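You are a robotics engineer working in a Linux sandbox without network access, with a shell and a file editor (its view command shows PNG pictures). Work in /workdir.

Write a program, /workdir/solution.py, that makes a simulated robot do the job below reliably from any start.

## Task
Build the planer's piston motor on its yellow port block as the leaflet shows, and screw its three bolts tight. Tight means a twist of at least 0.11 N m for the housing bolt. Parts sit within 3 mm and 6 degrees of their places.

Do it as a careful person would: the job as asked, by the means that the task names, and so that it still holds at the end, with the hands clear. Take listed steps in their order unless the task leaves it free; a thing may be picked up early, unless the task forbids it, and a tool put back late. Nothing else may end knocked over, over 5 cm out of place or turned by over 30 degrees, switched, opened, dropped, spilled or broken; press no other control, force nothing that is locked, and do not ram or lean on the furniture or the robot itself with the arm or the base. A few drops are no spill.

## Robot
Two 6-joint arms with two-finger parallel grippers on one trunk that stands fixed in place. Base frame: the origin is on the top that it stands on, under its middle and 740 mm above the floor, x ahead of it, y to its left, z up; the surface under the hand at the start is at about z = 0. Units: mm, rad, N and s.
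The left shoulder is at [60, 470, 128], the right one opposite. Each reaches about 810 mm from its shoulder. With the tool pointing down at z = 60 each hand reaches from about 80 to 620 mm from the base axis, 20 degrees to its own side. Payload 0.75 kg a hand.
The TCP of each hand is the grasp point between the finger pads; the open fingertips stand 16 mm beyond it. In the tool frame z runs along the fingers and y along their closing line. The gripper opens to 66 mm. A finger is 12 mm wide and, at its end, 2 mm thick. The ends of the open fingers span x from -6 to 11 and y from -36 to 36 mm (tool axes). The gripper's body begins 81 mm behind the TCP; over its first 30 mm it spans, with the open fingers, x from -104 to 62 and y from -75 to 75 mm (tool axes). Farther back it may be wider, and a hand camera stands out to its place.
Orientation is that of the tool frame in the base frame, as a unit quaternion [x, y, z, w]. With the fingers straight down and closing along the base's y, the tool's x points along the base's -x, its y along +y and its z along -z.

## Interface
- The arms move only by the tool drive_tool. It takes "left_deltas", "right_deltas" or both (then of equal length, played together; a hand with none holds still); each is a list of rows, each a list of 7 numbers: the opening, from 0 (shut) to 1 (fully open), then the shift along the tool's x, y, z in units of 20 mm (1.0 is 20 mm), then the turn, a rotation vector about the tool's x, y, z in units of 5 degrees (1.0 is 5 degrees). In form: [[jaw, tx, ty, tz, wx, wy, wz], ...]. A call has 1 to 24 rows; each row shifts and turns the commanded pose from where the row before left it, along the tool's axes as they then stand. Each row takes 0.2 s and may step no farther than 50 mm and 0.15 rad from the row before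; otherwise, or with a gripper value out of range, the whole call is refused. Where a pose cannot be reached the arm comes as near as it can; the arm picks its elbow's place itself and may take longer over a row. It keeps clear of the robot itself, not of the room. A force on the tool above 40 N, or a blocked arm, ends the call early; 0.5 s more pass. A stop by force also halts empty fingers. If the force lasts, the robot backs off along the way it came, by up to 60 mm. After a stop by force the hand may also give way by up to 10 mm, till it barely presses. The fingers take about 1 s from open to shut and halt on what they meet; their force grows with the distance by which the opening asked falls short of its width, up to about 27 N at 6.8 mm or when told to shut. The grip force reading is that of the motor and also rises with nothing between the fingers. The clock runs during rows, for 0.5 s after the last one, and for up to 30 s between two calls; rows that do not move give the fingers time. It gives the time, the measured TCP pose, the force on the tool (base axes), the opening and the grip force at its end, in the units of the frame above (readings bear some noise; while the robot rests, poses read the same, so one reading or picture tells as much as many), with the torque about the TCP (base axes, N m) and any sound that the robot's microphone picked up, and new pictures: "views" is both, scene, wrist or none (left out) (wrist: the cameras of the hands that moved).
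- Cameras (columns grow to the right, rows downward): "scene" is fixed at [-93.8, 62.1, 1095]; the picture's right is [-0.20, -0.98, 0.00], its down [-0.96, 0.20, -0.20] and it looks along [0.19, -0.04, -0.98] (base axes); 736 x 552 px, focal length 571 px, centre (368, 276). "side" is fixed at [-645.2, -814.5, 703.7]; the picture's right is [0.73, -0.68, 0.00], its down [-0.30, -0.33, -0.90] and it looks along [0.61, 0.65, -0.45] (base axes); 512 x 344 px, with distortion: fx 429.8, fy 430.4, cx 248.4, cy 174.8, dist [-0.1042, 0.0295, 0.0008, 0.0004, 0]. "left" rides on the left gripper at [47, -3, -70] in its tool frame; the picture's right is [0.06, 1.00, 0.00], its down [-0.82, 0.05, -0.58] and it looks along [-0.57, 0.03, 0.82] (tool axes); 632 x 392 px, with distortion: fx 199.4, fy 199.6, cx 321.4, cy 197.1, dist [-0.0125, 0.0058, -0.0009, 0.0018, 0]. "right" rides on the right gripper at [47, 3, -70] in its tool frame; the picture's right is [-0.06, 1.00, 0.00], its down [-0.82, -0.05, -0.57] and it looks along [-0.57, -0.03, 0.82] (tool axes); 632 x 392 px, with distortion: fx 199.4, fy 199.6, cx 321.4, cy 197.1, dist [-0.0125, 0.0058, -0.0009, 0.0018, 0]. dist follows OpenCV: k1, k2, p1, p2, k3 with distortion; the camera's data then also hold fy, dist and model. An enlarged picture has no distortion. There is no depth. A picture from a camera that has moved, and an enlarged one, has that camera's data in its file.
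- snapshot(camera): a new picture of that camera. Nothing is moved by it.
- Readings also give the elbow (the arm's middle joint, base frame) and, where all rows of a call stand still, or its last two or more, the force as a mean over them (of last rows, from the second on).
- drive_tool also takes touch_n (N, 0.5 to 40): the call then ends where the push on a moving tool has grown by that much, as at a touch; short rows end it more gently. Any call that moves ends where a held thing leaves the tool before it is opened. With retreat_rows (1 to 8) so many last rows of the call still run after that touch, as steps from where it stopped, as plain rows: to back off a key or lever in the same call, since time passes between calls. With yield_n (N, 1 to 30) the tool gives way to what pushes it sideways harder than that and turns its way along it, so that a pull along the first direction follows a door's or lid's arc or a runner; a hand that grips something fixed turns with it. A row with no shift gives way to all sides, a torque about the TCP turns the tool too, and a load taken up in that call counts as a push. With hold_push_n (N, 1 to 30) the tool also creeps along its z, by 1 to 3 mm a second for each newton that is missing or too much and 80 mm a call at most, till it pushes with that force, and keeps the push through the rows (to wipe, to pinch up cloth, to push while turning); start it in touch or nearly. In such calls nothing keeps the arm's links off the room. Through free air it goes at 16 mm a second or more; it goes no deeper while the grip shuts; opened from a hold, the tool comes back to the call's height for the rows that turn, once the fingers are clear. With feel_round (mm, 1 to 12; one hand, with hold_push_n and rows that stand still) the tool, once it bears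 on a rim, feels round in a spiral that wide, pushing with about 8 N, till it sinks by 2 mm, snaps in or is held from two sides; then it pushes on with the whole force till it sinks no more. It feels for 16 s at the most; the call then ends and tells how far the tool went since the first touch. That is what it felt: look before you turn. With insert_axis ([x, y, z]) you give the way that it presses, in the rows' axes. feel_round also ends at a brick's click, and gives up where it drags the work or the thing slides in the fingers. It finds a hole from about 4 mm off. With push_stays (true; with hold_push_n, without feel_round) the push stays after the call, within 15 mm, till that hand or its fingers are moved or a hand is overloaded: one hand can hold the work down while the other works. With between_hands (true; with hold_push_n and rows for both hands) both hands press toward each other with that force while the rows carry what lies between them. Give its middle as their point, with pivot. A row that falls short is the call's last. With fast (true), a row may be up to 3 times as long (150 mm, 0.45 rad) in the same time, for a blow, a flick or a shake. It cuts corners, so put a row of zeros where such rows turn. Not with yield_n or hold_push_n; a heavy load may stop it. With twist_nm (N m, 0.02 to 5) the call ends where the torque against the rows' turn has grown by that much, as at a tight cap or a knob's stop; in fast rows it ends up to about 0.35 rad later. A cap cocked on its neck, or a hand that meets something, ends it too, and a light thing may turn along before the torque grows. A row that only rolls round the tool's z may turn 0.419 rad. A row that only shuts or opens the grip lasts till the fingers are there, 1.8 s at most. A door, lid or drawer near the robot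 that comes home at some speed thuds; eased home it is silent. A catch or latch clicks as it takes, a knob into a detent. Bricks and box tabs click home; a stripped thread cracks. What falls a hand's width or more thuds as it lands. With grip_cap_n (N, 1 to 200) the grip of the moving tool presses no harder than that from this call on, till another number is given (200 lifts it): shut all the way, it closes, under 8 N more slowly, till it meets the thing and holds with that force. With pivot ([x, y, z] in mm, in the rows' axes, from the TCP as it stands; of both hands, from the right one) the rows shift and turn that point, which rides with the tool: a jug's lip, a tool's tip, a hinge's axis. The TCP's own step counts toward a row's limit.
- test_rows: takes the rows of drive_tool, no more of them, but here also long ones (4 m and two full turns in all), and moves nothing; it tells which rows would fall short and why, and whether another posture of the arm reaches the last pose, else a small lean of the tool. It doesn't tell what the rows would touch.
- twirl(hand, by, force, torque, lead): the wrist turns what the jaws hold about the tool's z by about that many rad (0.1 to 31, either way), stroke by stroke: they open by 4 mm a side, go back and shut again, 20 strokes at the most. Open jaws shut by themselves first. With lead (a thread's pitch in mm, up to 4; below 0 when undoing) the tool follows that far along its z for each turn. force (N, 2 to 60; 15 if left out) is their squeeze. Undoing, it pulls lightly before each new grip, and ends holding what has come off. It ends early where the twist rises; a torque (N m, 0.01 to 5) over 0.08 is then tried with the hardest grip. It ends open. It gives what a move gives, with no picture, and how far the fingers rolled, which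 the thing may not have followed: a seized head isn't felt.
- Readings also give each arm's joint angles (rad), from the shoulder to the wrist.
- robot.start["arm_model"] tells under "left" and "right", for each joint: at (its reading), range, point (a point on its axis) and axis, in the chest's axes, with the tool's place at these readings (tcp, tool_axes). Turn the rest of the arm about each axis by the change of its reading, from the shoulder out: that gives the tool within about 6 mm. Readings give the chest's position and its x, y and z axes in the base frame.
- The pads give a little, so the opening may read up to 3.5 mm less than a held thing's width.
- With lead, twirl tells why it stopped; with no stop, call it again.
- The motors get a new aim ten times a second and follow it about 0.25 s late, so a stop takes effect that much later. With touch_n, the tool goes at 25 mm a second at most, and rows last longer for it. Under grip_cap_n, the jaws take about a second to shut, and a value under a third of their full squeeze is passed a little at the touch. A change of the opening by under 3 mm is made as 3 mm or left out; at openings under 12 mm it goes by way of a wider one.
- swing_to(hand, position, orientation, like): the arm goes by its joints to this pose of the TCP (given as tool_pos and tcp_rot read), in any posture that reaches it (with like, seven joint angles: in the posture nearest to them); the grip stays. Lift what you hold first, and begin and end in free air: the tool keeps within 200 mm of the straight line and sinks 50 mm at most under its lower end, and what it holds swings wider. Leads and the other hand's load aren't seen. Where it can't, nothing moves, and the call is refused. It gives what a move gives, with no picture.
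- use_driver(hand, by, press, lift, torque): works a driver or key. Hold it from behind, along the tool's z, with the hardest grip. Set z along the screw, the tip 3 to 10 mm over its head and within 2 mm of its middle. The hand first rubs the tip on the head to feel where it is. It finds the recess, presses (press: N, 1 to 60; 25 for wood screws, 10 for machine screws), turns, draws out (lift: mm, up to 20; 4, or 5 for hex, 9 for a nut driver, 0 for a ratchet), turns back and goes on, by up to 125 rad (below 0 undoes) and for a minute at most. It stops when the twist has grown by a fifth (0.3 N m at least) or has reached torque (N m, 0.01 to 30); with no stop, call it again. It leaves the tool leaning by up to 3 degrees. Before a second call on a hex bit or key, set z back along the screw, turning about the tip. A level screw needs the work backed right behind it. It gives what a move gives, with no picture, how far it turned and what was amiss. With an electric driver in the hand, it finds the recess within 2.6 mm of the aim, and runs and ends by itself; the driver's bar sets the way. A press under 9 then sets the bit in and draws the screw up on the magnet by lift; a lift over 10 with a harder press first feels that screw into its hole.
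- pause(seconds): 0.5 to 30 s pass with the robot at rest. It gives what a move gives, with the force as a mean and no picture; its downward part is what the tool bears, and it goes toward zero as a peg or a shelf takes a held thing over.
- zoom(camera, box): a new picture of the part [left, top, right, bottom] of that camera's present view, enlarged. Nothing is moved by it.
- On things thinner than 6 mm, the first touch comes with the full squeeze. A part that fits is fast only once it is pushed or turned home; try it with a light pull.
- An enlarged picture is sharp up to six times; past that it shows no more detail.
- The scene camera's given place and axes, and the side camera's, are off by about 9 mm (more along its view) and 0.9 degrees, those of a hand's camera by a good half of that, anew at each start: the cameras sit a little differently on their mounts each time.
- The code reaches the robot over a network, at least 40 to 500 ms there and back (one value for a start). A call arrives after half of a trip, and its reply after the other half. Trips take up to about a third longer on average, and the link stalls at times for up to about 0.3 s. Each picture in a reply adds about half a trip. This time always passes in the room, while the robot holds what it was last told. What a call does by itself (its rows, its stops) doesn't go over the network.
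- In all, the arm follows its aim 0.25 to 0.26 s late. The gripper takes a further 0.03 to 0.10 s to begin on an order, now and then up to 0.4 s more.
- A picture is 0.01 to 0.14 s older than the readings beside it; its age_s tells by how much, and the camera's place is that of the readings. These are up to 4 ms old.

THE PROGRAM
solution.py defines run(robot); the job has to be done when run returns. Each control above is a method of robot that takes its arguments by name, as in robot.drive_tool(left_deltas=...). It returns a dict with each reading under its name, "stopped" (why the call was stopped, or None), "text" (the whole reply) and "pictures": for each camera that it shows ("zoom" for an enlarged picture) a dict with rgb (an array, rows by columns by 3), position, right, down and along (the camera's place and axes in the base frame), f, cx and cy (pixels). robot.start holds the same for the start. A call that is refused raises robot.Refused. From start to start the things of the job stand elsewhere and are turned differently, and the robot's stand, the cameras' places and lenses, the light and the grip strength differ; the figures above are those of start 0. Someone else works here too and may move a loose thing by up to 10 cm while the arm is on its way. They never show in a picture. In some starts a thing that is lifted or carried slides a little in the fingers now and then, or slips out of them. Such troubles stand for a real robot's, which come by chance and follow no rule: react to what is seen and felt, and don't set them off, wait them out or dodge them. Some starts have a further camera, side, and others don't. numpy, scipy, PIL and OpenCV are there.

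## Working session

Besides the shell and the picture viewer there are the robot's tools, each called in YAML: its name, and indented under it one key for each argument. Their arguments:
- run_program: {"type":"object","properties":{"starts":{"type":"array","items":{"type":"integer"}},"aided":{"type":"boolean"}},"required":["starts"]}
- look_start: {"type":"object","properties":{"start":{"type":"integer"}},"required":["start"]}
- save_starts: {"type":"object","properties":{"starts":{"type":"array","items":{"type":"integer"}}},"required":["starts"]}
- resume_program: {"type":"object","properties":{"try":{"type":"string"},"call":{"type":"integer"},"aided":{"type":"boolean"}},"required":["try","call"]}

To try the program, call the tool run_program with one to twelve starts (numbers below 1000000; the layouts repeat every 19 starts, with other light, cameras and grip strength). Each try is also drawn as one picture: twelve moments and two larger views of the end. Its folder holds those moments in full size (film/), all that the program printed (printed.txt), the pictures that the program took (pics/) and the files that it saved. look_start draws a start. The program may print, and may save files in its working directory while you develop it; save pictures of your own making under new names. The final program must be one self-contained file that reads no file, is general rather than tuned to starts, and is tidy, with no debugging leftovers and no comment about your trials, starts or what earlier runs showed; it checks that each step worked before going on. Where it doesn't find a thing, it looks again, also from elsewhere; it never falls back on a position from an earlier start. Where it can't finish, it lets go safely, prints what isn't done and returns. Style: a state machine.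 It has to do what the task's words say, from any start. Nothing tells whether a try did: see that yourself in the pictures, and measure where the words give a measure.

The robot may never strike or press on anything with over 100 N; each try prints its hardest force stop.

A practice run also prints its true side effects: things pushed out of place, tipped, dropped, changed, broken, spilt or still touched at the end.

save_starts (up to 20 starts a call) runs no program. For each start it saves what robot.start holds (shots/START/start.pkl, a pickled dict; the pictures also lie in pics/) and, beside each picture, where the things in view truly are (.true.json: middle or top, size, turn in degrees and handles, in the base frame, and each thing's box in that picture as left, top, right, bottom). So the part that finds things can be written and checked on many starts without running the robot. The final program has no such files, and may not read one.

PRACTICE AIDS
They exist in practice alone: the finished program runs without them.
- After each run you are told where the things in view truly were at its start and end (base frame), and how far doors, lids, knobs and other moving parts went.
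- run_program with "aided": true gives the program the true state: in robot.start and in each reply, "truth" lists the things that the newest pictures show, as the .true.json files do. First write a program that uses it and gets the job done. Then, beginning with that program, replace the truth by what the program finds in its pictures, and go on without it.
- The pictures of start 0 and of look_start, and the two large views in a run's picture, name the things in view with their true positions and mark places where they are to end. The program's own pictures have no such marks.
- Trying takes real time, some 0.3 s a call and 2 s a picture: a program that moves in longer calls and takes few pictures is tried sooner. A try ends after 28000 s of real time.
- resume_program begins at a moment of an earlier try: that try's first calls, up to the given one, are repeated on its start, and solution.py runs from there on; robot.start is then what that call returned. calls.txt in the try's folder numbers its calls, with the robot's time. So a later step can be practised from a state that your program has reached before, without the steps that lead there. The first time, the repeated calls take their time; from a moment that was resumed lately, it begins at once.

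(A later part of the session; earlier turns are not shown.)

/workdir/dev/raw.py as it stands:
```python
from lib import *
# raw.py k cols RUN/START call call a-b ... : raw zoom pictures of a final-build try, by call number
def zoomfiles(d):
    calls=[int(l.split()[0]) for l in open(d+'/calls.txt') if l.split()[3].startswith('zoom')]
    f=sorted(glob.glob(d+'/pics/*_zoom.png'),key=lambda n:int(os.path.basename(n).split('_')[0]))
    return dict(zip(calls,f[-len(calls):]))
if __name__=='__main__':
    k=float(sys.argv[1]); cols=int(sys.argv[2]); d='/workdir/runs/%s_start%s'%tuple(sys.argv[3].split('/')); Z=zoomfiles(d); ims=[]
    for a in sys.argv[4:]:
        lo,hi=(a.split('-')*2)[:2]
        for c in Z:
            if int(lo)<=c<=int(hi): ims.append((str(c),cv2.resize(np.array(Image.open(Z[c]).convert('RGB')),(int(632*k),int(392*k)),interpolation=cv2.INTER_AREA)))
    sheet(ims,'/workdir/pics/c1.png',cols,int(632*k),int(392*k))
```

```bash
cd /workdir; cat src/40_arm.py
```

```text
# ------------------------------------------------------------------------------------------ arms

JOINTS = [0, 1, 3, 4, 5, 6]
STIFFNESS = np.array([100, 240, 220, 30, 40, 10]) * 1000.0


class Chain:
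    """The kinematics of an arm's six joints in the base frame. `rolling` is their turn for a roll of the tool."""

    def __init__(self, start, side):
        model = start["arm_model"][side]
        chest = pose(start["chest position"], np.array(start["chest axes"]).T)
        axes = np.array(model["axis"])[JOINTS] @ chest[:3, :3].T
        self.axes = axes / np.linalg.norm(axes, axis=1, keepdims=True)
        self.points = apply(chest, np.array(model["point"])[JOINTS])
        self.zero = np.array(model["at"])[JOINTS]
        self.low, self.high = np.array(model["range"])[JOINTS].T
        self.tool = chest @ pose(model["tcp"], Rotation.from_matrix(np.array(model["tool_axes"]).T).as_matrix())
        self.rolling = np.eye(6)[5] * np.sign(self.axes[5] @ self.tool[:3, 2])

    def forward(self, joints):
        """The tool's pose and its twist for a unit turn of each joint."""
        T, axes, points = np.eye(4), [], []
        for axis, point, angle in zip(self.axes, self.points, joints - self.zero):
            axes.append(T[:3, :3] @ axis)
            points.append(apply(T, point))
            R = rot(axis * angle)
            T = T @ pose(point - R @ point, R)
        T = T @ self.tool
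        return T, np.c_[np.cross(axes, T[:3, 3] - points), axes].T

    def inverse(self, target, joints):
        for _ in range(60):
            T, J = self.forward(joints)
            step = np.linalg.solve(J, twist_between(T, target))
            if np.abs(step).max() < 1e-6 and joints[2] > 0.15:
                return np.r_[joints[:5], wrap(joints[5])]
            joints = joints + step * min(1.0, 0.2 / np.abs(step).max())
        raise Trouble("a pose is out of reach")


class Friction:
    """A joint rests anywhere within `play` of its aim plus `sag`. Both grow with the arm's reach.

    Each joint has four terms: sag, play and their growth. They are learnt while the arm moves.
    """

    TERMS = np.array([[0, 20, 5, 0, 1, 0], [2.5, 17.5, 7.5, 2.5, 3, 3],
                      [0, 5.5, 0, 0, 0, 0], [0, 3.1, 0, 0, 0, 0]]).T / 1000
    SPREADS = np.array([[2, 7, 4, 2, 3, 2], [1, 4, 2, 1, 1, 1],
                        [0.5, 2, 1, 0.5, 0.5, 0.5], [0, 1, 0.5, 0, 0, 0]]).T / 1000
    DRIFT = np.array([0.4, 1, 0.8, 0.5, 0.7, 0.4]) / 1000
    NOISE = np.array([1.5, 3, 4, 2.5, 3.5, 2.5]) / 1000

    def __init__(self):
        self.terms, self.P = self.TERMS.copy(), np.array([np.diag(row ** 2) for row in self.SPREADS])

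    def band(self, reach):
        """The joints' sag and play."""
        sag, play = (self.terms[:, :2] + self.terms[:, 2:] * (reach - 400) / 100).T
        return sag, np.maximum(play, 0.001)

    def learn(self, reach, heading, miss):
        for joint in np.flatnonzero(heading):
            self.P[joint, 0, 0] += self.DRIFT[joint] ** 2 + (0.15 * miss[joint]) ** 2
            self.P[joint, 1, 1] += (0.05 * miss[joint]) ** 2
            slope = np.kron([1, (reach - 400) / 100], [1, -heading[joint]])
            shared = self.P[joint] @ slope
            gain = shared / (slope @ shared + self.NOISE[joint] ** 2)
            self.terms[joint] += gain * np.clip(miss[joint], -4 * self.NOISE[joint], 4 * self.NOISE[joint])
            self.P[joint] -= np.outer(gain, shared)
        self.terms = np.clip(self.terms, self.TERMS - 5 * self.SPREADS, self.TERMS + 5 * self.SPREADS)


class Arm:
    """An arm with its gripper and camera.

    `joints` are the joint readings, `offsets` what the true angles differ from them, and `aim`
    what the motors were last told. The arm is `adrift` while that aim is not known exactly.
    """

    def __init__(self, robot, side, estimate):
        self.robot, self.name, self.estimate = robot, side, estimate
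        self.chain = Chain(robot.start, side)
        self.offsets = np.zeros(6)
        self.friction = Friction()
        self.joints = self.aim = np.array(robot.start[side + "_joint angles"])[JOINTS]
        self.adrift, self.jaw = True, 1.0
        self.load, self.grip, self.held_width = None, None, 0.0
        self.lens = View(robot.start["pictures"][side])
        self.mount = inv(self.chain.tool) @ self.lens.given
        estimate.reset(self, np.eye(6) * 0.035 ** 2)
        self.take_reading(robot.start)

    def nudge(self, step):
        self.offsets = self.offsets + step

    def tool(self, joints=None):
        """Where the tool truly is, at the present readings or at the given ones."""
        return self.chain.forward((self.joints if joints is None else joints) + self.offsets)[0]

    def riding(self, T):
        """The pose of a frame that is fixed to the tool, and how it changes with the joints."""
        tool, J = self.chain.forward(self.joints + self.offsets)
        return tool @ T, carried(tool[:3, :3] @ T[:3, 3]) @ J

    def as_camera(self):
        return self.riding(self.mount)

    def take_reading(self, reply):
        """Merges the coarse joint readings with the finer reading of the tool's position."""
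        coarse = np.array(reply[self.name + "_joint angles"])[JOINTS]
        T, J = self.chain.forward(coarse)
        gap = reply[self.name + "_tool_pos"] - T[:3, 3]
        joints = coarse + J[:3].T @ np.linalg.solve(J[:3] @ J[:3].T + np.eye(3) * 120.0 ** 2, gap)
        change = (np.square(joints - self.joints) * [1, 1, 1, 1, 1, 0.1]).sum()
        self.estimate.loosen(self, np.eye(6) * (0.0003 ** 2 + 0.008 ** 2 * change / (1 + 1.5 * change)))
        self.joints, self.width = joints, reply[self.name + "_grip_width"]
        self.twist = reply[self.name + "_ft_torque"][2]

    def rows(self, aims, longest=1.0):
        """The rows that lead through a list of joint aims. Each is at most `longest` times the usual limit."""
        rows, here = [], self.chain.forward(self.aim)[0]
        for aim in aims:
            twist = twist_between(here, self.chain.forward(aim)[0])
            count = int(max(np.linalg.norm(twist[:3]) / 48, np.linalg.norm(twist[3:]) / 0.14) / longest) + 1
            for _ in range(count):
                step = twist.reshape(2, 3) @ here[:3, :3] / count
                rows.append([self.jaw, *(step[0] / 20).tolist(), *(step[1] / (5 * DEG)).tolist()])
                here = moved(here, twist / count)
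        return rows

    def drive(self, aims):
        """Plays a list of joint aims. Raises Trouble where the robot stops the move."""
        stop = self.play(self.rows(aims), aims[-1])
        if stop:
            raise Trouble(stop)

    def play(self, rows, aim, **options):
        """Sends rows that end at `aim`. Tells why the robot stopped them, if it did."""
        for first in range(0, len(rows), 24):
            reply = self.robot.drive_tool(**{self.name + "_deltas": rows[first:first + 24]}, **options)
            self.take_reading(reply)
            if reply["stopped"]:
                self.aim, self.adrift = self.joints, True
                return reply["stopped"]
        self.aim, sag = aim, self.band(self.joints)[0]
        if np.linalg.norm(self.tool(aim + sag)[:3, 3] - self.tool()[:3, 3]) > 28:
            self.aim, self.adrift = self.joints - sag, True
            return "the arm fell short"
        return None

    def roll(self, angle, pace, **options):
        """Turns the tool about its z, `pace` rad a row. Tells why the robot stopped it, if it did."""
        count = int(abs(angle) / pace) + 1
        rows = [[self.jaw, 0, 0, 0, 0, 0, angle / count / (5 * DEG)]] * count
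        return self.play(rows, self.aim + angle * self.chain.rolling, **options)

    def bob(self, height):
        """Goes quickly up and down again, twice."""
        up = self.chain.forward(self.aim)[0][2, :3] * height / 20
        rows = [[self.jaw, *(share * up).tolist(), 0, 0, 0] for share in (0.5, 0.5, -1, 1, -1, 0, 0)]
        stop = self.play(rows, self.aim, fast=True)
        self.adrift = True
        if stop:
            raise Trouble(stop)

    def reach(self, joints):
        return np.linalg.norm(self.chain.forward(joints)[0][:2, 3] - self.chain.points[0, :2])

    def band(self, joints):
        """The joints' sag and play in a posture, with the load's weight."""
        sag, play = self.friction.band(self.reach(joints))
        give = -self.chain.forward(joints)[1][2] * (WEIGHTS.get(self.load.shape, 0) if self.load else 0) / STIFFNESS
        return sag + give, play + 0.3 * np.abs(give)

    def follow(self, path, free=True):
        """Leads the joints along a path of readings, then eases the aims so that nothing creeps on."""
        heading = np.sign(path[-1] - self.joints) * (np.abs(path[-1] - self.joints) > 2e-4)
        moving, aims, here = heading != 0, [], self.joints
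        for joints in path:
            sag, play = self.band(joints)
            heading = np.where(moving & (np.abs(joints - here) > 2e-4), np.sign(joints - here), heading)
            if not aims:
                aims.append(np.where(moving, here - sag + 0.8 * heading * play, self.aim))
            aims.append(np.where(moving, joints - sag + heading * play, self.aim))
            here = joints
        self.drive(aims + [aims[-1]] * 2 + [aims[-1] - heading * play])
        if free and not self.adrift:
            self.friction.learn(self.reach(here), heading, self.joints - here)
            self.adrift = np.linalg.norm(self.tool()[:3, 3] - self.tool(here)[:3, 3]) > 12

    def joints_for(self, target):
        return self.chain.inverse(target, self.joints + self.offsets) - self.offsets

    def strain(self, target):
        """How awkward the posture at a tool pose is. It is very great where the arm cannot take it."""
        try:
            joints = self.joints_for(target)
        except (Trouble, np.linalg.LinAlgError):
            return 1e6
        margins = np.r_[joints - self.chain.low, self.chain.high - joints, joints[2] - 0.2, joints[4] - 0.35]
        return 2 * (joints[3] ** 2 + joints[5] ** 2) + 1000 * (np.minimum(margins - 0.3, 0) ** 2).sum()

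    def clears_body(self, target):
        """Whether the tool can come down to a pose, and all round it, without the arm meeting the robot's body."""
        above = self.joints_for(raised(target, max(170 - target[2, 3], 5)))
        around = [self.joints_for(pose((x, y, -3)) @ target) for x, y in ring(4, 4)]
        aims = [*np.linspace(self.aim, above, 7)[1:], *around]
        return "robot's body" not in self.robot.test_rows(**{self.name + "_deltas": self.rows(aims, 20)})["text"]

    def line(self, start, goal, pace):
        """A path of readings that takes the tool straight from `start` to `goal`, `pace` mm a row."""
        ends = [self.chain.forward(joints)[0][:3, 3] for joints in (start, goal)]
        count = int(max(np.linalg.norm(ends[1] - ends[0]) / pace, np.abs(goal - start).max() / 0.11)) + 1
        path = []
        for share in np.arange(1, count + 1) / count:
            joints = start + share * (goal - start)
            T = pose(ends[0] + share * (ends[1] - ends[0]), self.chain.forward(joints)[0][:3, :3])
            path.append(self.chain.inverse(T, joints))
        return path

    def move(self, *targets, pace=35.0, free=True):
        path = [self.joints]
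        for target in targets:
            path += self.line(path[-1], self.chain.inverse(target, path[-1] + self.offsets) - self.offsets, pace)
        self.follow(path[1:], free)

    def lower(self, target, pace, stage):
        """Goes down in stages. Short ones keep the hand from pressing hard on what it may meet."""
        drop = abs(self.tool()[2, 3] - target[2, 3])
        for height in np.linspace(drop, 0, int(drop / stage) + 2)[1:]:
            self.move(raised(target, height), pace=pace)
            if self.tool()[2, 3] > target[2, 3] + height + 9:
                raise Trouble("the hand is held up")

    def trim(self, target, point, slack):
        """Takes out a small error with as few joints as will do, since the large ones stick most.

        `slack` is what may remain: the shifts of `point` (in the tool frame), then the tool's turns.
        """
        tool, J = self.chain.forward(self.joints + self.offsets)
        scale = carried(tool[:3, :3] @ point) / np.array(slack)[:, None]
        error, J = scale @ twist_between(tool, target), scale @ J
        if np.abs(error).max() < 1:
            return True
        for joints in ([3, 4, 5], [0, 3, 4, 5], [2, 3, 4, 5], [1, 3, 4, 5], [0, 2, 3, 4, 5], list(range(6))):
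            step = np.zeros(6)
            step[joints] = np.linalg.lstsq(J[:, joints], error, rcond=None)[0]
            if np.abs(error - J @ step).max() < 0.7:
                break
        self.follow([self.joints + step * (np.abs(J * step).max(axis=0) > 0.3)])
        return False

    def steer(self, target, point, slack):
        if not any(self.trim(target, point, slack) for _ in range(7)):
            if np.linalg.norm(apply(target, point) - apply(self.tool(), point)) > 6:
                raise Trouble("the hand does not get there")

    def push(self, force):
        """Presses with a force (base axes) on what the tool touches."""
        J = self.chain.forward(self.joints + self.offsets)[1]
        give = J[:3].T @ force / STIFFNESS
        sag, play = self.band(self.joints)
        self.drive([self.joints - sag + give + np.clip(give / 0.004, -1, 1) * play] * 3)

    def relax(self):
        self.drive([self.joints - self.band(self.joints)[0]])

    def settle(self):
        """Swings a little way up. Steps add up their errors; a swing leaves the robot's own aim known again."""
        joints = self.joints_for(raised(self.tool(), 8))
        aim = joints - self.band(joints)[0]
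        T = self.chain.forward(aim)[0]
        try:
            reply = self.robot.swing_to(
                hand=self.name, position=T[:3, 3].tolist(), like=np.insert(aim, 2, 0).tolist(),
                orientation=Rotation.from_matrix(T[:3, :3]).as_quat().tolist())
        except self.robot.Refused:
            return
        self.take_reading(reply)
        self.aim, self.adrift = (self.joints, True) if reply["stopped"] else (aim, False)

    def holds(self):
        """Whether the fingers still have their load between them."""
        return self.load is not None and abs(self.width - self.held_width) < 3

    def set_jaw(self, width):
        self.jaw = float(np.clip(width / OPENING, 0, 1))
        self.drive([self.aim])

    @contextlib.contextmanager
    def light_grip(self, force):
        """Eases the grip to a force for a while."""
        still = [[self.jaw, 0, 0, 0, 0, 0, 0]] * 3
        try:
            self.play(still, self.aim, grip_cap_n=force)
            yield
        finally:
            self.play(still, self.aim, grip_cap_n=200)

    def bearing(self, point):
        """The direction from the shoulder to a point: the heading at which the wrist is not rolled."""
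        dx, dy = np.asarray(point)[:2] - self.chain.points[0, :2]
        return np.arctan2(dy, dx)
```

```bash
cd /workdir; cat src/60_hands.py src/70_fitting.py
```

```text
# ------------------------------------------------------------------------------------- handling

# For each part: the height of the fingertips above its foot, its width there, and the tool's lean.
GRIPS = {VALVE: (-1.0, 59, 0), BARREL: (24.0, 60, 0), GUIDE: (1.0, 28.5, 0), RETAINER: (-2.0, 60, 0),
         PISTON: (41.0, 13.5, 0), SHAFT: (90.0, 16, 0), THRUST: (-1.5, 59, 0),
         HOUSING: (83.0, 31, 9 * DEG), BOLT: (93.2, 13, 12 * DEG)}
# For a part that has fallen over: where along it the fingers take it, its width there, and the light
# squeeze and the height of the bob under which it swings upright.
SIDE_GRIPS = {PISTON: (47.0, 14, 1, 140), SHAFT: (99.0, 16, 4, 40), BOLT: (89.5, 17, 1, 80), HOUSING: (92.0, 31, 9, 0)}
# Where else a fallen rod can be taken to get it out of a cramped place, and its widths there, best first.
MAKESHIFTS = {PISTON: [(26, 12), (9, 12), (47, 14)], SHAFT: [(53, 19), (72, 16), (35, 14.5), (95, 16), (8, 10)],
              BOLT: [(62, 8), (42, 8), (89.5, 17), (22, 8)]}
PAD = 1.5
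TIPS = UP * TIP
CRUISE = 125.0
HOVER = 240.0
BENCH = (-20, -400, 450, 400)
WIDE_BENCH = (-20, -470, 450, 470)


def patch(xs, ys, z):
    """Points that cover a level rectangle, at most 9 mm apart."""
    xs, ys = (np.linspace(low, high, int((high - low) / 9) + 2) for low, high in (xs, ys))
    return [(x, y, z) for x in xs for y in ys]


def hand_points(width):
    """Points on the outside of a gripper, its cameras and its wrist, in the tool frame."""
    fingers = [(x, sign * (width / 2 + out), TIP - back) for back in range(0, 80, 5) for sign in (-1, 1)
               for x in np.linspace(-2.5 - 0.35 * back, 8 + 0.25 * back, 4)
               for out in (0.1 * back, min(1.6 + 0.48 * back, 26))]
    body = patch((-28, 28), (-75, 75), -79) + patch((-104, -36), (-24, 24), -79) + patch((36, 62), (-10, 10), -66)
    wrist = [(x, y, z) for x, y in ring(42, 10) for z in (-150, -195, -240)]
    return np.array(fingers + body + wrist)


def split(area, size):
    """An area (x0, y0, x1, y1), cut into pieces no larger than `size`."""
    xs, ys = (np.linspace(area[i], area[i + 2], int((area[i + 2] - area[i]) / size) + 2) for i in (0, 1))
    return [(x0, y0, x1, y1) for x0, x1 in zip(xs, xs[1:]) for y0, y1 in zip(ys, ys[1:])]


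@dataclasses.dataclass
class Hold:
    """A way to take a part at a station on its axis. The fingertips reach `past` the axis, and `aside` of it.

    A `makeshift` hold only serves to lay the part down elsewhere.
    """

    thing: Thing
    station: float
    width: float
    heading: float
    lean: float
    awkwardness: float = 0.0
    past: float = 0.0
    aside: float = 0.0
    makeshift: bool = False

    @property
    def sideways(self):
        return self.past != 0

    @property
    def opening(self):
        return min(OPENING, self.width + (6 if self.makeshift else 9 if self.sideways else 12))

    def tool(self, above=0.0):
        point, bottom = apply(self.thing.pose, UP * self.station), self.thing.shape.bottom(self.thing.pose)
        point[2] = above + (max(point[2], bottom + 0.3) if bottom < RAIL_TOP / 2 else point[2])
        return pointing_down(point, self.heading, self.lean) @ pose((self.aside - PAD, 0, self.past - TIP))


def side_holds(thing, heading, lean, toll):
    """The ways to take a fallen part with the fingers beside it, or a piston with them at its ends."""
    ways = [Hold(thing, *SIDE_GRIPS[thing.shape][:2], heading, lean, 30 * abs(lean) + toll, 4.5 - 3 * abs(lean))]
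    for rank, (station, width) in enumerate(MAKESHIFTS.get(thing.shape, [])):
        ways += [Hold(thing, station, width, heading, lean, 30 * abs(lean) + toll + 8 * rank, past, makeshift=True)
                 for past, toll in ((2.5 - 2 * abs(lean), 80), (-0.14 * width, 130))]
    if thing.shape is PISTON:
        ways += [Hold(thing, PISTON.height / 2, PISTON.height, heading + np.pi / 2, lean, 100 + 8 * abs(aside), 2,
                      aside, makeshift=True) for aside in (-5, -1, 3)]
    return ways


def holds(thing, headings):
    """The ways to take a thing: at one of the headings if it stands, else with the fingers beside its tilt."""
    (station, width, lean), tilt = GRIPS[thing.shape], tilt_of(thing.pose)
    if tilt < 12 * DEG:
        return [Hold(thing, station, width, heading, lean - back * DEG, 5 * back)
                for heading in headings for back in ([0] if thing.shape in RODS else [0, 8, 16, 24])]
    ways, uphill = [], azimuth_of(thing.pose)
    for heading, sign in ((uphill, 1), (uphill + np.pi, -1)):
        for lean in np.arange(-33, 34, 11) * DEG:
            slant = lean + sign * tilt
            if thing.shape in SIDE_GRIPS and is_fallen(thing.pose):
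                meets_flange = thing.shape is HOUSING and abs(slant) > 80 * DEG
                ways += [] if meets_flange else side_holds(thing, heading, lean, 60 * (sign > 0))
            elif abs(slant) < 22 * DEG:
                ways.append(Hold(thing, station, width, heading, lean, 25 * abs(slant) + 20 * (slant < -0.2)))
    return ways


class Hands(Sight):
    """Moves the hands among the things, looks for parts and takes hold of them."""

    def __init__(self, robot):
        super().__init__(robot)
        self.arm, self.misses, self.suspects = self.arms[0], [], []
        self.block, self.tray, self.stand = self.fixtures = [Thing(shape) for shape in FIXTURES]

    def frontier(self, height, thing=None):
        """How far ahead the air is free at a height. The leaflet leans back behind the work."""
        feet = [other.middle[0] + min(other.shape.radius, 60) for other in (self.block, thing) if other in self.things]
        return max(feet, default=BENCH[2] - 150) + 25 + 0.55 * height

    def crowding(self, tool, width, thing):
        """How much a hand at a thing lacks of room from all else. The fingertips need least of it."""
        local = hand_points(width)
        points, scale = apply(tool, local), np.interp(TIP - local[:, 2], [8, 50], [4, 1])
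        x, y, z = points.T
        rooms = [z + 2, self.frontier(z, thing) - x, np.hypot(x, y) - TRUNK]
        rooms += [np.maximum(gaps, z - top) for gaps, top in self.obstacles(points, thing)]
        rooms = (scale * rooms).min(axis=1)
        return (np.maximum(10 - rooms, 0) ** 2 / 2 + 40 * np.clip(2 - rooms, 0, 4)).sum()

    def headroom(self, arm, tool):
        """The least height at which a tool pose, with the arm's load, is well above everything."""
        points = hand_points(arm.width)
        if arm.load:
            skin = arm.load.shape.skin
            points = np.r_[points, apply(arm.grip, np.r_[skin, skin[::3] * [0.3, 0.3, 1]])]
        points = apply(tool, points)
        lifts = [top + 15 - points[gaps < 22, 2].min() for gaps, top in self.obstacles(points, arm.load)
                 if gaps.min() < 22]
        return tool[2, 3] + max(0, CRUISE - points[:, 2].min(), *lifts)

    def travel(self, arm, target):
        """Carries the tool over everything on its way, and down to the target."""
        if arm.adrift or not arm.load:
            arm.settle()
        poses = [arm.tool(joints) for joints in [arm.joints] + arm.line(arm.joints, arm.joints_for(target), 25)]
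        needs = np.array([self.headroom(arm, T) for T in poses])
        heights = np.minimum(np.maximum.accumulate(needs), np.maximum.accumulate(needs[::-1])[::-1])
        arm.move(*[raised(T, height - T[2, 3]) for T, height in zip(poses, heights)], target)

    def hover(self, arm, point, height, turn=0.0, back=0.0):
        """Faces a point from a height and from `back` short of it, as nearly as the hand comfortably can."""
        heading, shoulder = arm.bearing(point) + turn, arm.chain.points[0, :2]
        place = point[:2] - ring(back, 1, heading)[0]
        place[0] = np.clip(place[0], 40, self.frontier(height) - 75)
        place *= max(1, 150 / np.linalg.norm(place))
        place = shoulder + ring(np.clip(distance_across(place, shoulder), 160, 495), 1, arm.bearing(place))[0]
        height = self.headroom(arm, pointing_down((*place, height), heading))
        self.travel(arm, pointing_down((*place, height), heading))

    def park(self, arm):
        self.hover(arm, arm.chain.points[0] + [290, 0, 0], HOVER)

    def call_arm(self, point):
        """Makes the arm on that point's side the working one, with the other out of its way."""
        arm = min(self.arms, key=lambda arm: distance_across(arm.chain.points[0], point) - 40 * (arm is self.arm))
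        if arm is not self.arm:
            self.park(self.arm)
            self.arm = arm
        return arm

    def overlook(self, point, height, turn, back):
        """Brings an open hand over a point, and corrects its arm's offsets on the fixtures in view."""
        arm = self.call_arm(point)
        arm.jaw = 1.0
        self.hover(arm, point, height, turn, back)
        view = self.picture(arm)
        for fixture in self.fixtures:
            if fixture in self.things and distance_across(fixture.middle, arm.tool()[:3, 3]) < 330:
                self.observe(arm, view, fixture)
        return arm

    def confirm(self, thing, guess, least=0.33):
        """Looks at a guess from up to three sides. Tells whether two of them show the thing."""
        votes = []
        self.suppose(thing, guess)
        for turn in (0.3, -0.9, 1.4):
            height = np.clip(thing.middle[2] + 90 + thing.shape.radius, CRUISE + 20, HOVER)
            arm = self.overlook(thing.middle, height, turn, 30)
            view = self.picture(arm, thing.corners(25))
            fit = self.match(arm, self.blotted(arm, view, thing) if is_fallen(guess) else view, thing)
            votes.append(self.credit(view, thing, fit) > least)
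            if votes[-1]:
                self.estimate.update(arm, thing, fit)
            if votes.count(votes[-1]) == 2:
                break
        self.forget(thing)
        return votes[-1]

    def rests_near(self, thing, guess):
        """Whether a thing is seen near a guess, where nothing else is. If so, it is known from now on."""
        shape = thing.shape
        if self.confirm(thing, guess) and shape.bottom(thing.pose) > -9 and not self.occupied(thing.pose, shape):
            self.things.append(thing)
            self.suspects = []
        return thing in self.things

    def comb(self, thing, area, floors, turn):
        """The likeliest poses of a thing, standing or fallen, in an area."""
        shape, ranked = thing.shape, []
        arm = self.overlook(np.reshape(area, (2, 2)).mean(axis=0), 235, turn, 35)
        view = self.blotted(arm, self.tile(arm, area, shape.radius)[0])
        camera = arm.as_camera()[0]
        for score, found in plan_search(view, camera, shape, floors, DEG * np.array(TILTS.get(shape, [0])), area, 5):
            for T in self.rests(shape, found, camera[:3, 3]) if shape in RODS else [found]:
                ends = [T, T @ pose(2 * shape.middle, DOWN)] if is_fallen(T) else [T]
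                merit, T = max((self.trial(arm, view, thing, end) for end in ends), key=lambda trial: trial[0])
                if merit:
                    ranked.append((merit + score / 12, T))
        return [T for _, T in sorted(ranked, key=lambda entry: -entry[0])[:3]]

    def seek(self, thing, floors, guesses=()):
        """Looks for a thing with the hands' cameras: at the guesses, round the first, then all over the bench."""
        searches = [(area, turn) for turn in (0, 1.3) for area in split(WIDE_BENCH, 165)]
        if any(self.rests_near(thing, guess) for guess in guesses):
            return
        if guesses:
            near = apply(guesses[0], thing.shape.middle)[:2]
            searches.sort(key=lambda search: distance_across(np.reshape(search[0], (2, 2)).mean(axis=0), near)
                          + 150 * search[1])
            searches[:0] = [((*(near - 100), *(near + 100)), turn) for turn in (0, -1.3)]
        for area, turn in searches:
            for T in self.comb(thing, area, floors, turn):
                self.suspects.append(apply(T, thing.shape.middle))
                visits = (np.linalg.norm(self.suspects - self.suspects[-1], axis=1) < 11).sum()
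                if visits <= 2 and self.rests_near(thing, T):
                    return
        raise Lost("the %s is nowhere to be seen" % thing.shape.name)

    def pinch(self, arm, target, width, turn_slack=0.02):
        """Shuts the fingers at a pose. Where they meet the thing too low or too high, tries again."""
        opening = arm.jaw * OPENING
        for _ in range(3):
            arm.steer(target, TIPS, [0.8, 0.8, 1.1, 0.012, 0.012, turn_slack])
            arm.set_jaw(0)
            excess = arm.width - width + 1
            if abs(excess) < 2.4:
                return
            arm.set_jaw(opening)
            if excess < -6:
                break
            target = raised(target, 1.5 * np.sign(excess))
        raise Trouble("the fingers missed")

    def best_hold(self, arm, thing, headings):
        """The way to take a thing that leaves the hand most room and has not failed yet, and how awkward it is."""
        def cost(hold):
            tool, alike = hold.tool(), [5, 5, 3, 0.1, 0.1, 0.1]
            repeats = sum((np.abs(twist_between(miss, tool)) < alike).all() for miss in self.misses)
            return hold.awkwardness + self.crowding(tool, hold.opening, thing) + arm.strain(tool) + 70 * repeats
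        ways = sorted(((hold, cost(hold)) for hold in holds(thing, headings)), key=lambda way: way[1])
        ways = [way for way in ways if way[1] < 700]
        if not ways:
            raise Trouble("the %s cannot be taken as it lies" % thing.shape.name)
        return next((way for way in ways[:30] if arm.clears_body(way[0].tool())), ways[0])

    def grasp(self, arm, thing, headings):
        """Takes hold of a thing, looking at it three times on the way down. Gives the hold."""
        hold, cost = self.best_hold(arm, thing, headings)
        self.misses.append(hold.tool())
        stage = 13 if cost > 40 or is_fallen(thing.pose) else 100
        tips = apply(hold.tool(), TIPS)[2]
        depth = apply(thing.pose, thing.shape.skin)[:, 2].max() - tips
        arm.jaw = hold.opening / OPENING
        self.travel(arm, hold.tool(max(depth + 45, CRUISE - tips)))
        self.spot(arm, thing, 35, [thing.rack] if thing.rack else [])
        arm.lower(hold.tool(depth + 9), 15, stage)
        self.spot(arm, thing, 12)
        arm.steer(hold.tool(depth + 4), TIPS, [1, 1, 2.5, 0.015, 0.015, 0.02])
        arm.lower(hold.tool(1), 8, stage)
        self.spot(arm, thing, 10)
        self.pinch(arm, hold.tool(), hold.width)
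        grip = inv(arm.tool()) @ thing.pose
        grip[:3, :3] = rot(np.cross(grip[:3, 2], grip[:3, 2] * [1, 0, 1])) @ grip[:3, :3]
        grip[1, 3] -= apply(grip, UP * hold.station)[1]
        arm.grip, arm.load, arm.held_width, thing.holder = grip, thing, arm.width, arm
        self.misses.pop()
        return hold

    def dangle(self, arm):
        """Lifts a fallen part by its top with a light grip, so that it swings down between the fingers."""
        station, _, squeeze, _ = SIDE_GRIPS[arm.load.shape]
        pivot, tool = apply(arm.grip, UP * station), arm.tool()
        place = (*apply(tool, pivot)[:2], arm.load.shape.bottom(arm.load.pose) + station + 22)
        lifted = pointing_down(place, yaw_of(tool @ pose(rotation=DOWN)))
        with arm.light_grip(squeeze):
            arm.move(lifted @ pose(-pivot), pace=5, free=False)
        self.check_swing(arm, pivot)

    def straighten(self, arm, lean):
        """Lets a held rod swing further. The hand leans to hold it more nearly level, and bobs to help its weight."""
        station, _, squeeze, height = SIDE_GRIPS[arm.load.shape]
        pivot, bearing, slant = apply(arm.grip, UP * station), arm.bearing(self.block.middle), slant_of(arm.grip)
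        wrist = (*arm.chain.points[0, :2] + ring(290, 1, bearing)[0], 420)
        lean = np.sign(slant) * min(lean, abs(slant), np.pi / 2 - abs(slant))
        self.travel(arm, pointing_down(wrist, bearing + np.pi / 2, lean) @ pose(220 * UP))
        with arm.light_grip(squeeze):
            arm.bob(height)
        self.check_swing(arm, pivot)

    def lay_down(self, arm, clearings):
        """Lays the held rod on the handiest of some level places, where it misses the tray's rows of holes."""
        rod = arm.load
        T = upright(yaw=-azimuth_of(rod.pose)) @ pose(-rod.middle) @ rod.pose
        tools = [clearing @ upright(yaw=yaw) @ pose((0, 23, -rod.shape.bottom(T))) @ T @ inv(arm.grip)
                 for clearing in clearings for yaw in np.arange(4) * np.pi / 2]
        tool = min(tools, key=lambda tool: self.crowding(tool, arm.width + 10, rod) + arm.strain(tool)
                   + 0.1 * distance_across(tool[:3, 3], arm.chain.points[0]))
        self.travel(arm, raised(tool, 20))
        self.look(arm, [self.tray], [self.tray])
        arm.move(tool, pace=4, free=False)
        self.let_go(arm, tool @ arm.grip)

    def set_down(self, arm):
        """Lowers the held part till it bears on something, and lets go of it."""
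        with contextlib.suppress(Trouble):
            arm.lower(raised(arm.tool(), -arm.load.shape.bottom(arm.load.pose)), 5, 6)
        self.let_go(arm, arm.load.pose)

    def let_go(self, arm, T):
        """Opens the fingers, expects the load to come to rest at T, and draws the hand off."""
        thing = arm.load
        arm.relax()
        arm.set_jaw(arm.width + 10)
        arm.load = None
        self.expect(thing, T, 0.8, 2.5, 0.015, 0.4 if thing.shape is BOLT else 0.04)
        depth = apply(T, thing.shape.skin)[:, 2].max() - apply(arm.tool(), TIPS)[2]
        arm.move(raised(arm.tool(), max(depth, 5) + 30), pace=8, free=False)


# -------------------------------------------------------------------------------------- fitting

SHIFTS = np.c_[np.r_[np.zeros((3, 2)), ring(0.9, 5), ring(1.6, 6)], np.zeros(14)]
TURNS = np.c_[np.zeros((12, 2)), DEG * np.array([0, 10, -10, 20, 5, -5, 15, -15, 0, 10, -10, 20])]
TIGHT = 0.16
PITCH = 1.25


class Level:
    """A point on a thing that the foot of a part has to pass, or to end at.

    The foot is led past it by `depth`. `tries` lists the shifts and turns with which to try again
    where the part is held up there.
    """

    def __init__(self, thing, z, at=AXIS, tries=SHIFTS, depth=6.5):
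        self.thing, self.point, self.tries, self.depth = thing, np.array([*at, z], float), tries, depth

    def position(self):
        return apply(self.thing.pose, self.point)


class Step:
    """A part, the narrow places on its way, its seat, and the things to steer by.

    The part ends turned like the thing that bears its seat. It is led until its foot is `end` above
    the seat, but the fingertips stay `tips` above it. `proof` is the merit of a fit that shows the
    part there; an empty seat has like edges.
    """

    def __init__(self, part, gates, seat, marks, tips=-50.0, end=-3.0):
        self.part, self.gates, self.seat, self.marks = part, gates, seat, marks
        self.tips, self.end = tips, end
        self.proof = 0.55 if part.shape in (PISTON, THRUST) else 0.4
        self.hold, self.origin, self.pickup, self.troubles = None, None, None, 0

    def place(self):
        return upright(*self.seat.position(), yaw_of(self.seat.thing.pose))

    def swap_places(self, other):
        self.gates, self.seat, other.gates, other.seat = other.gates, other.seat, self.gates, self.seat


class Fitter(Hands):
    """Leads held parts through narrow places to their seats, and drives the bolts."""

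    def watch(self, step):
        """Looks at the held part and at the things to steer by, which may have been nudged."""
        for mark in step.marks[1:]:
            turn = {ROTOR: 0.17, HOUSING: 0.04}.get(mark.shape, 0.005)
            self.estimate.loosen(mark, np.diag(np.square([0.1, 0.1, 0.03, 0.001, 0.001, turn])))
        if max(self.look(self.arm, step.marks, step.marks[1:])) <= SEEN:
            raise Trouble("the place for the %s is not seen" % step.part.shape.name)

    def over(self, step, level, height, shift=(0, 0, 0)):
        """The tool's pose that holds the part upright, with its foot `height` above a level."""
        foot = level.position() + [*shift[:2], height]
        return upright(*foot, yaw_of(step.place()) + shift[2]) @ inv(self.arm.grip)

    def height(self, step, level):
        return step.part.pose[2, 3] - level.position()[2]

    def depth(self, step):
        """How far the part's foot is below its first gate. It is far below 0 where the part is elsewhere."""
        near = distance_across(step.part.pose[:3, 3], step.seat.position()) < 30
        return -self.height(step, step.gates[0]) if near else -np.inf

    def lowest(self, step, level):
        """How low the foot may be led, as a height above a level: a little past the seat, if the fingers allow."""
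        fingers = hand_points(self.arm.width)
        tips = apply(inv(self.arm.grip), fingers[fingers[:, 2] > 0])[:, 2].min()
        return step.seat.position()[2] - level.position()[2] + max(step.end, step.tips + 0.5 - tips)

    def best_turn(self, step):
        """Of the turns at which the held part looks the same, the one that suits the hand best, as (cost, turn)."""
        arm, seat = self.arm, raised(step.place(), self.lowest(step, step.seat))
        start = pose(step.gates[0].position() + 30 * UP, seat[:3, :3])

        def cost(turn):
            hand = inv(arm.grip @ upright(yaw=turn))
            strain = arm.strain(seat @ hand) + arm.strain(start @ hand)
            return self.crowding(seat @ hand, arm.width + 9, arm.load) + strain
        return min((cost(turn), turn) for turn in np.arange(0, 6.28, arm.load.shape.period or 10 * DEG))

    def sink(self, step, level, height, shift):
        """Lowers the part in short stages, so that it never presses hard where it is held up."""
        start = self.height(step, level)
        for stage in np.linspace(start, height, int(abs(start - height) / 14) + 2)[1:]:
            self.arm.move(self.over(step, level, stage, shift), pace=5, free=False)
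            if self.height(step, level) > stage + 6:
                raise Trouble("the %s is held up" % step.part.shape.name)

    def enter(self, step, gate, turn):
        """Lowers the part through a gate; where it is held up, lifts it and aims anew. Gives the turn that did it."""
        arm = self.arm
        slack = [0.6, 0.6, 1.5, 0.012, 0.012, 0.012 if step.part.shape.period else 0.03]
        for shift in gate.tries + turn:
            arm.steer(self.over(step, gate, 2.5, shift), arm.grip[:3, 3], slack)
            self.watch(step)
            arm.steer(self.over(step, gate, 2.5, shift), arm.grip[:3, 3], slack)
            arm.move(self.over(step, gate, max(-gate.depth, self.lowest(step, gate)), shift), pace=3, free=False)
            if self.height(step, gate) < 3.7 - gate.depth or self.height(step, step.seat) < 2:
                return shift * UP
            arm.move(raised(arm.tool(), 4), free=False)
        raise Trouble("the %s does not go in" % step.part.shape.name)

    def insert(self, step):
        """Carries the part through its gates and down to its seat, or to where it is let slide onto it."""
        turn = np.zeros(3)
        self.travel(self.arm, self.over(step, step.gates[0], 20))
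        self.watch(step)
        self.arm.move(self.over(step, step.gates[0], 4), pace=8)
        for gate in step.gates:
            if self.height(step, gate) > 6:
                self.sink(step, gate, 3, turn)
            turn = self.enter(step, gate, turn)
        if step.part.shape is BOLT:
            self.sink(step, step.gates[0], -65, turn)
            self.square_up(step, step.gates[0].thing)
        end = self.lowest(step, step.seat)
        self.sink(step, step.seat, end, turn)
        if end < 3:
            self.watch(step)
            if self.height(step, step.seat) > max(end, 0) + 2.8 or tilt_of(step.part.pose) > 6 * DEG:
                raise Trouble("the %s does not reach its seat" % step.part.shape.name)

    def square_up(self, step, thing):
        """Turns a thing on the block back into line, by the held part that is stuck in it."""
        for _ in range(9):
            error = wrap(yaw_of(thing.pose) - yaw_of(self.block.pose), thing.shape.period)
            if abs(error) < 2 * DEG:
                return
            turn = self.block.pose @ upright(yaw=np.clip(-error, -0.2, 0.2)) @ inv(self.block.pose)
            self.arm.move(turn @ self.arm.tool(), pace=4, free=False)
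            thing.place = turn @ thing.place
            self.watch(step)

    def caught(self, step):
        """Whether a part that was lost over the motor is in its seat or on a gate. If so, it is known again."""
        part, gate = step.part, step.gates[0]
        if gate.thing.shape is HOUSING:
            self.estimate.loosen(gate.thing, np.diag([0, 0, 0, 0, 0, 0.5 ** 2]))
            self.spot(self.overlook(self.block.middle, HOVER, 0, 30), gate.thing, 10, [self.block])
            gate.thing.place = aligned(gate.thing.pose, self.block.pose, HOUSING.period)
        for level in [step.seat] + step.gates[::-1]:
            guess = upright(*gate.position()[:2], level.position()[2], yaw_of(step.place()))
            if self.confirm(part, guess, step.proof) and distance_across(part.middle, gate.position()) < 10:
                self.things.append(part)
                return True
        return False

    def is_seated(self, step):
        shape, top = step.part.shape, pose(UP * step.part.shape.height)
        error = twist_between(step.place() @ top, step.part.pose @ top)
        turn = wrap(error[5], shape.period) if shape.period and shape not in RODS else 0
        return max(np.hypot(*error[:2]), abs(error[2])) < 2.8 and max(tilt_of(step.part.pose), abs(turn)) < 5 * DEG

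    def on_head(self, bolt, above):
        """The tool's pose over a bolt's head, square to its flats, with the wrist rolled far back."""
        heading = self.arm.bearing(bolt.middle) + 2.2
        heading += wrap(yaw_of(bolt.pose) + 30 * DEG - heading, BOLT.period)
        return pointing_down(apply(bolt.pose, UP * GRIPS[BOLT][0]) + UP * (TIP + above), heading)

    def stroke(self, step):
        """Turns a bolt as far as the wrist goes. Tells whether it stopped and then bore the full twist."""
        arm, bolt = self.arm, step.part
        arm.move(self.on_head(bolt, 11), pace=5)
        self.spot(arm, bolt, 10, step.marks)
        arm.steer(self.on_head(bolt, 10), TIPS, [1, 1, 2, 0.012, 0.012, 0.06])
        arm.move(self.on_head(bolt, 0.5), pace=5)
        self.pinch(arm, self.on_head(bolt, 0), GRIPS[BOLT][1], 0.06)
        arm.push(-4 * UP)
        start, twists = arm.joints @ arm.chain.rolling, []
        stopped = arm.roll(2.6 - start, 0.25, twist_nm=TIGHT)
        turned = arm.joints @ arm.chain.rolling - start
        if stopped:
            twists = [arm.twist for _ in range(3) if not arm.roll(0.07, 0.1)]
        bolt.place = bolt.place @ upright(z=-PITCH * turned / (2 * np.pi), yaw=-turned)
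        self.estimate.loosen(bolt, np.diag(np.square([0.2, 0.2, 0.7, 0, 0, 0.1])))
        arm.relax()
        arm.set_jaw(23)
        arm.move(raised(arm.tool(), 12), pace=6, free=False)
        arm.settle()
        return len(twists) == 3 and np.median(twists) > TIGHT

    def screw(self, step, strokes):
        """Gives a bolt up to so many strokes. Tells whether it got tight."""
        self.arm.jaw = 23 / OPENING
        self.travel(self.arm, self.on_head(step.part, 18))
        return any(self.stroke(step) for _ in range(strokes))
```

```bash
cd /workdir/dev; python3 raw.py 0.6 4 057/69 55-149
```

```text
(no output)
```

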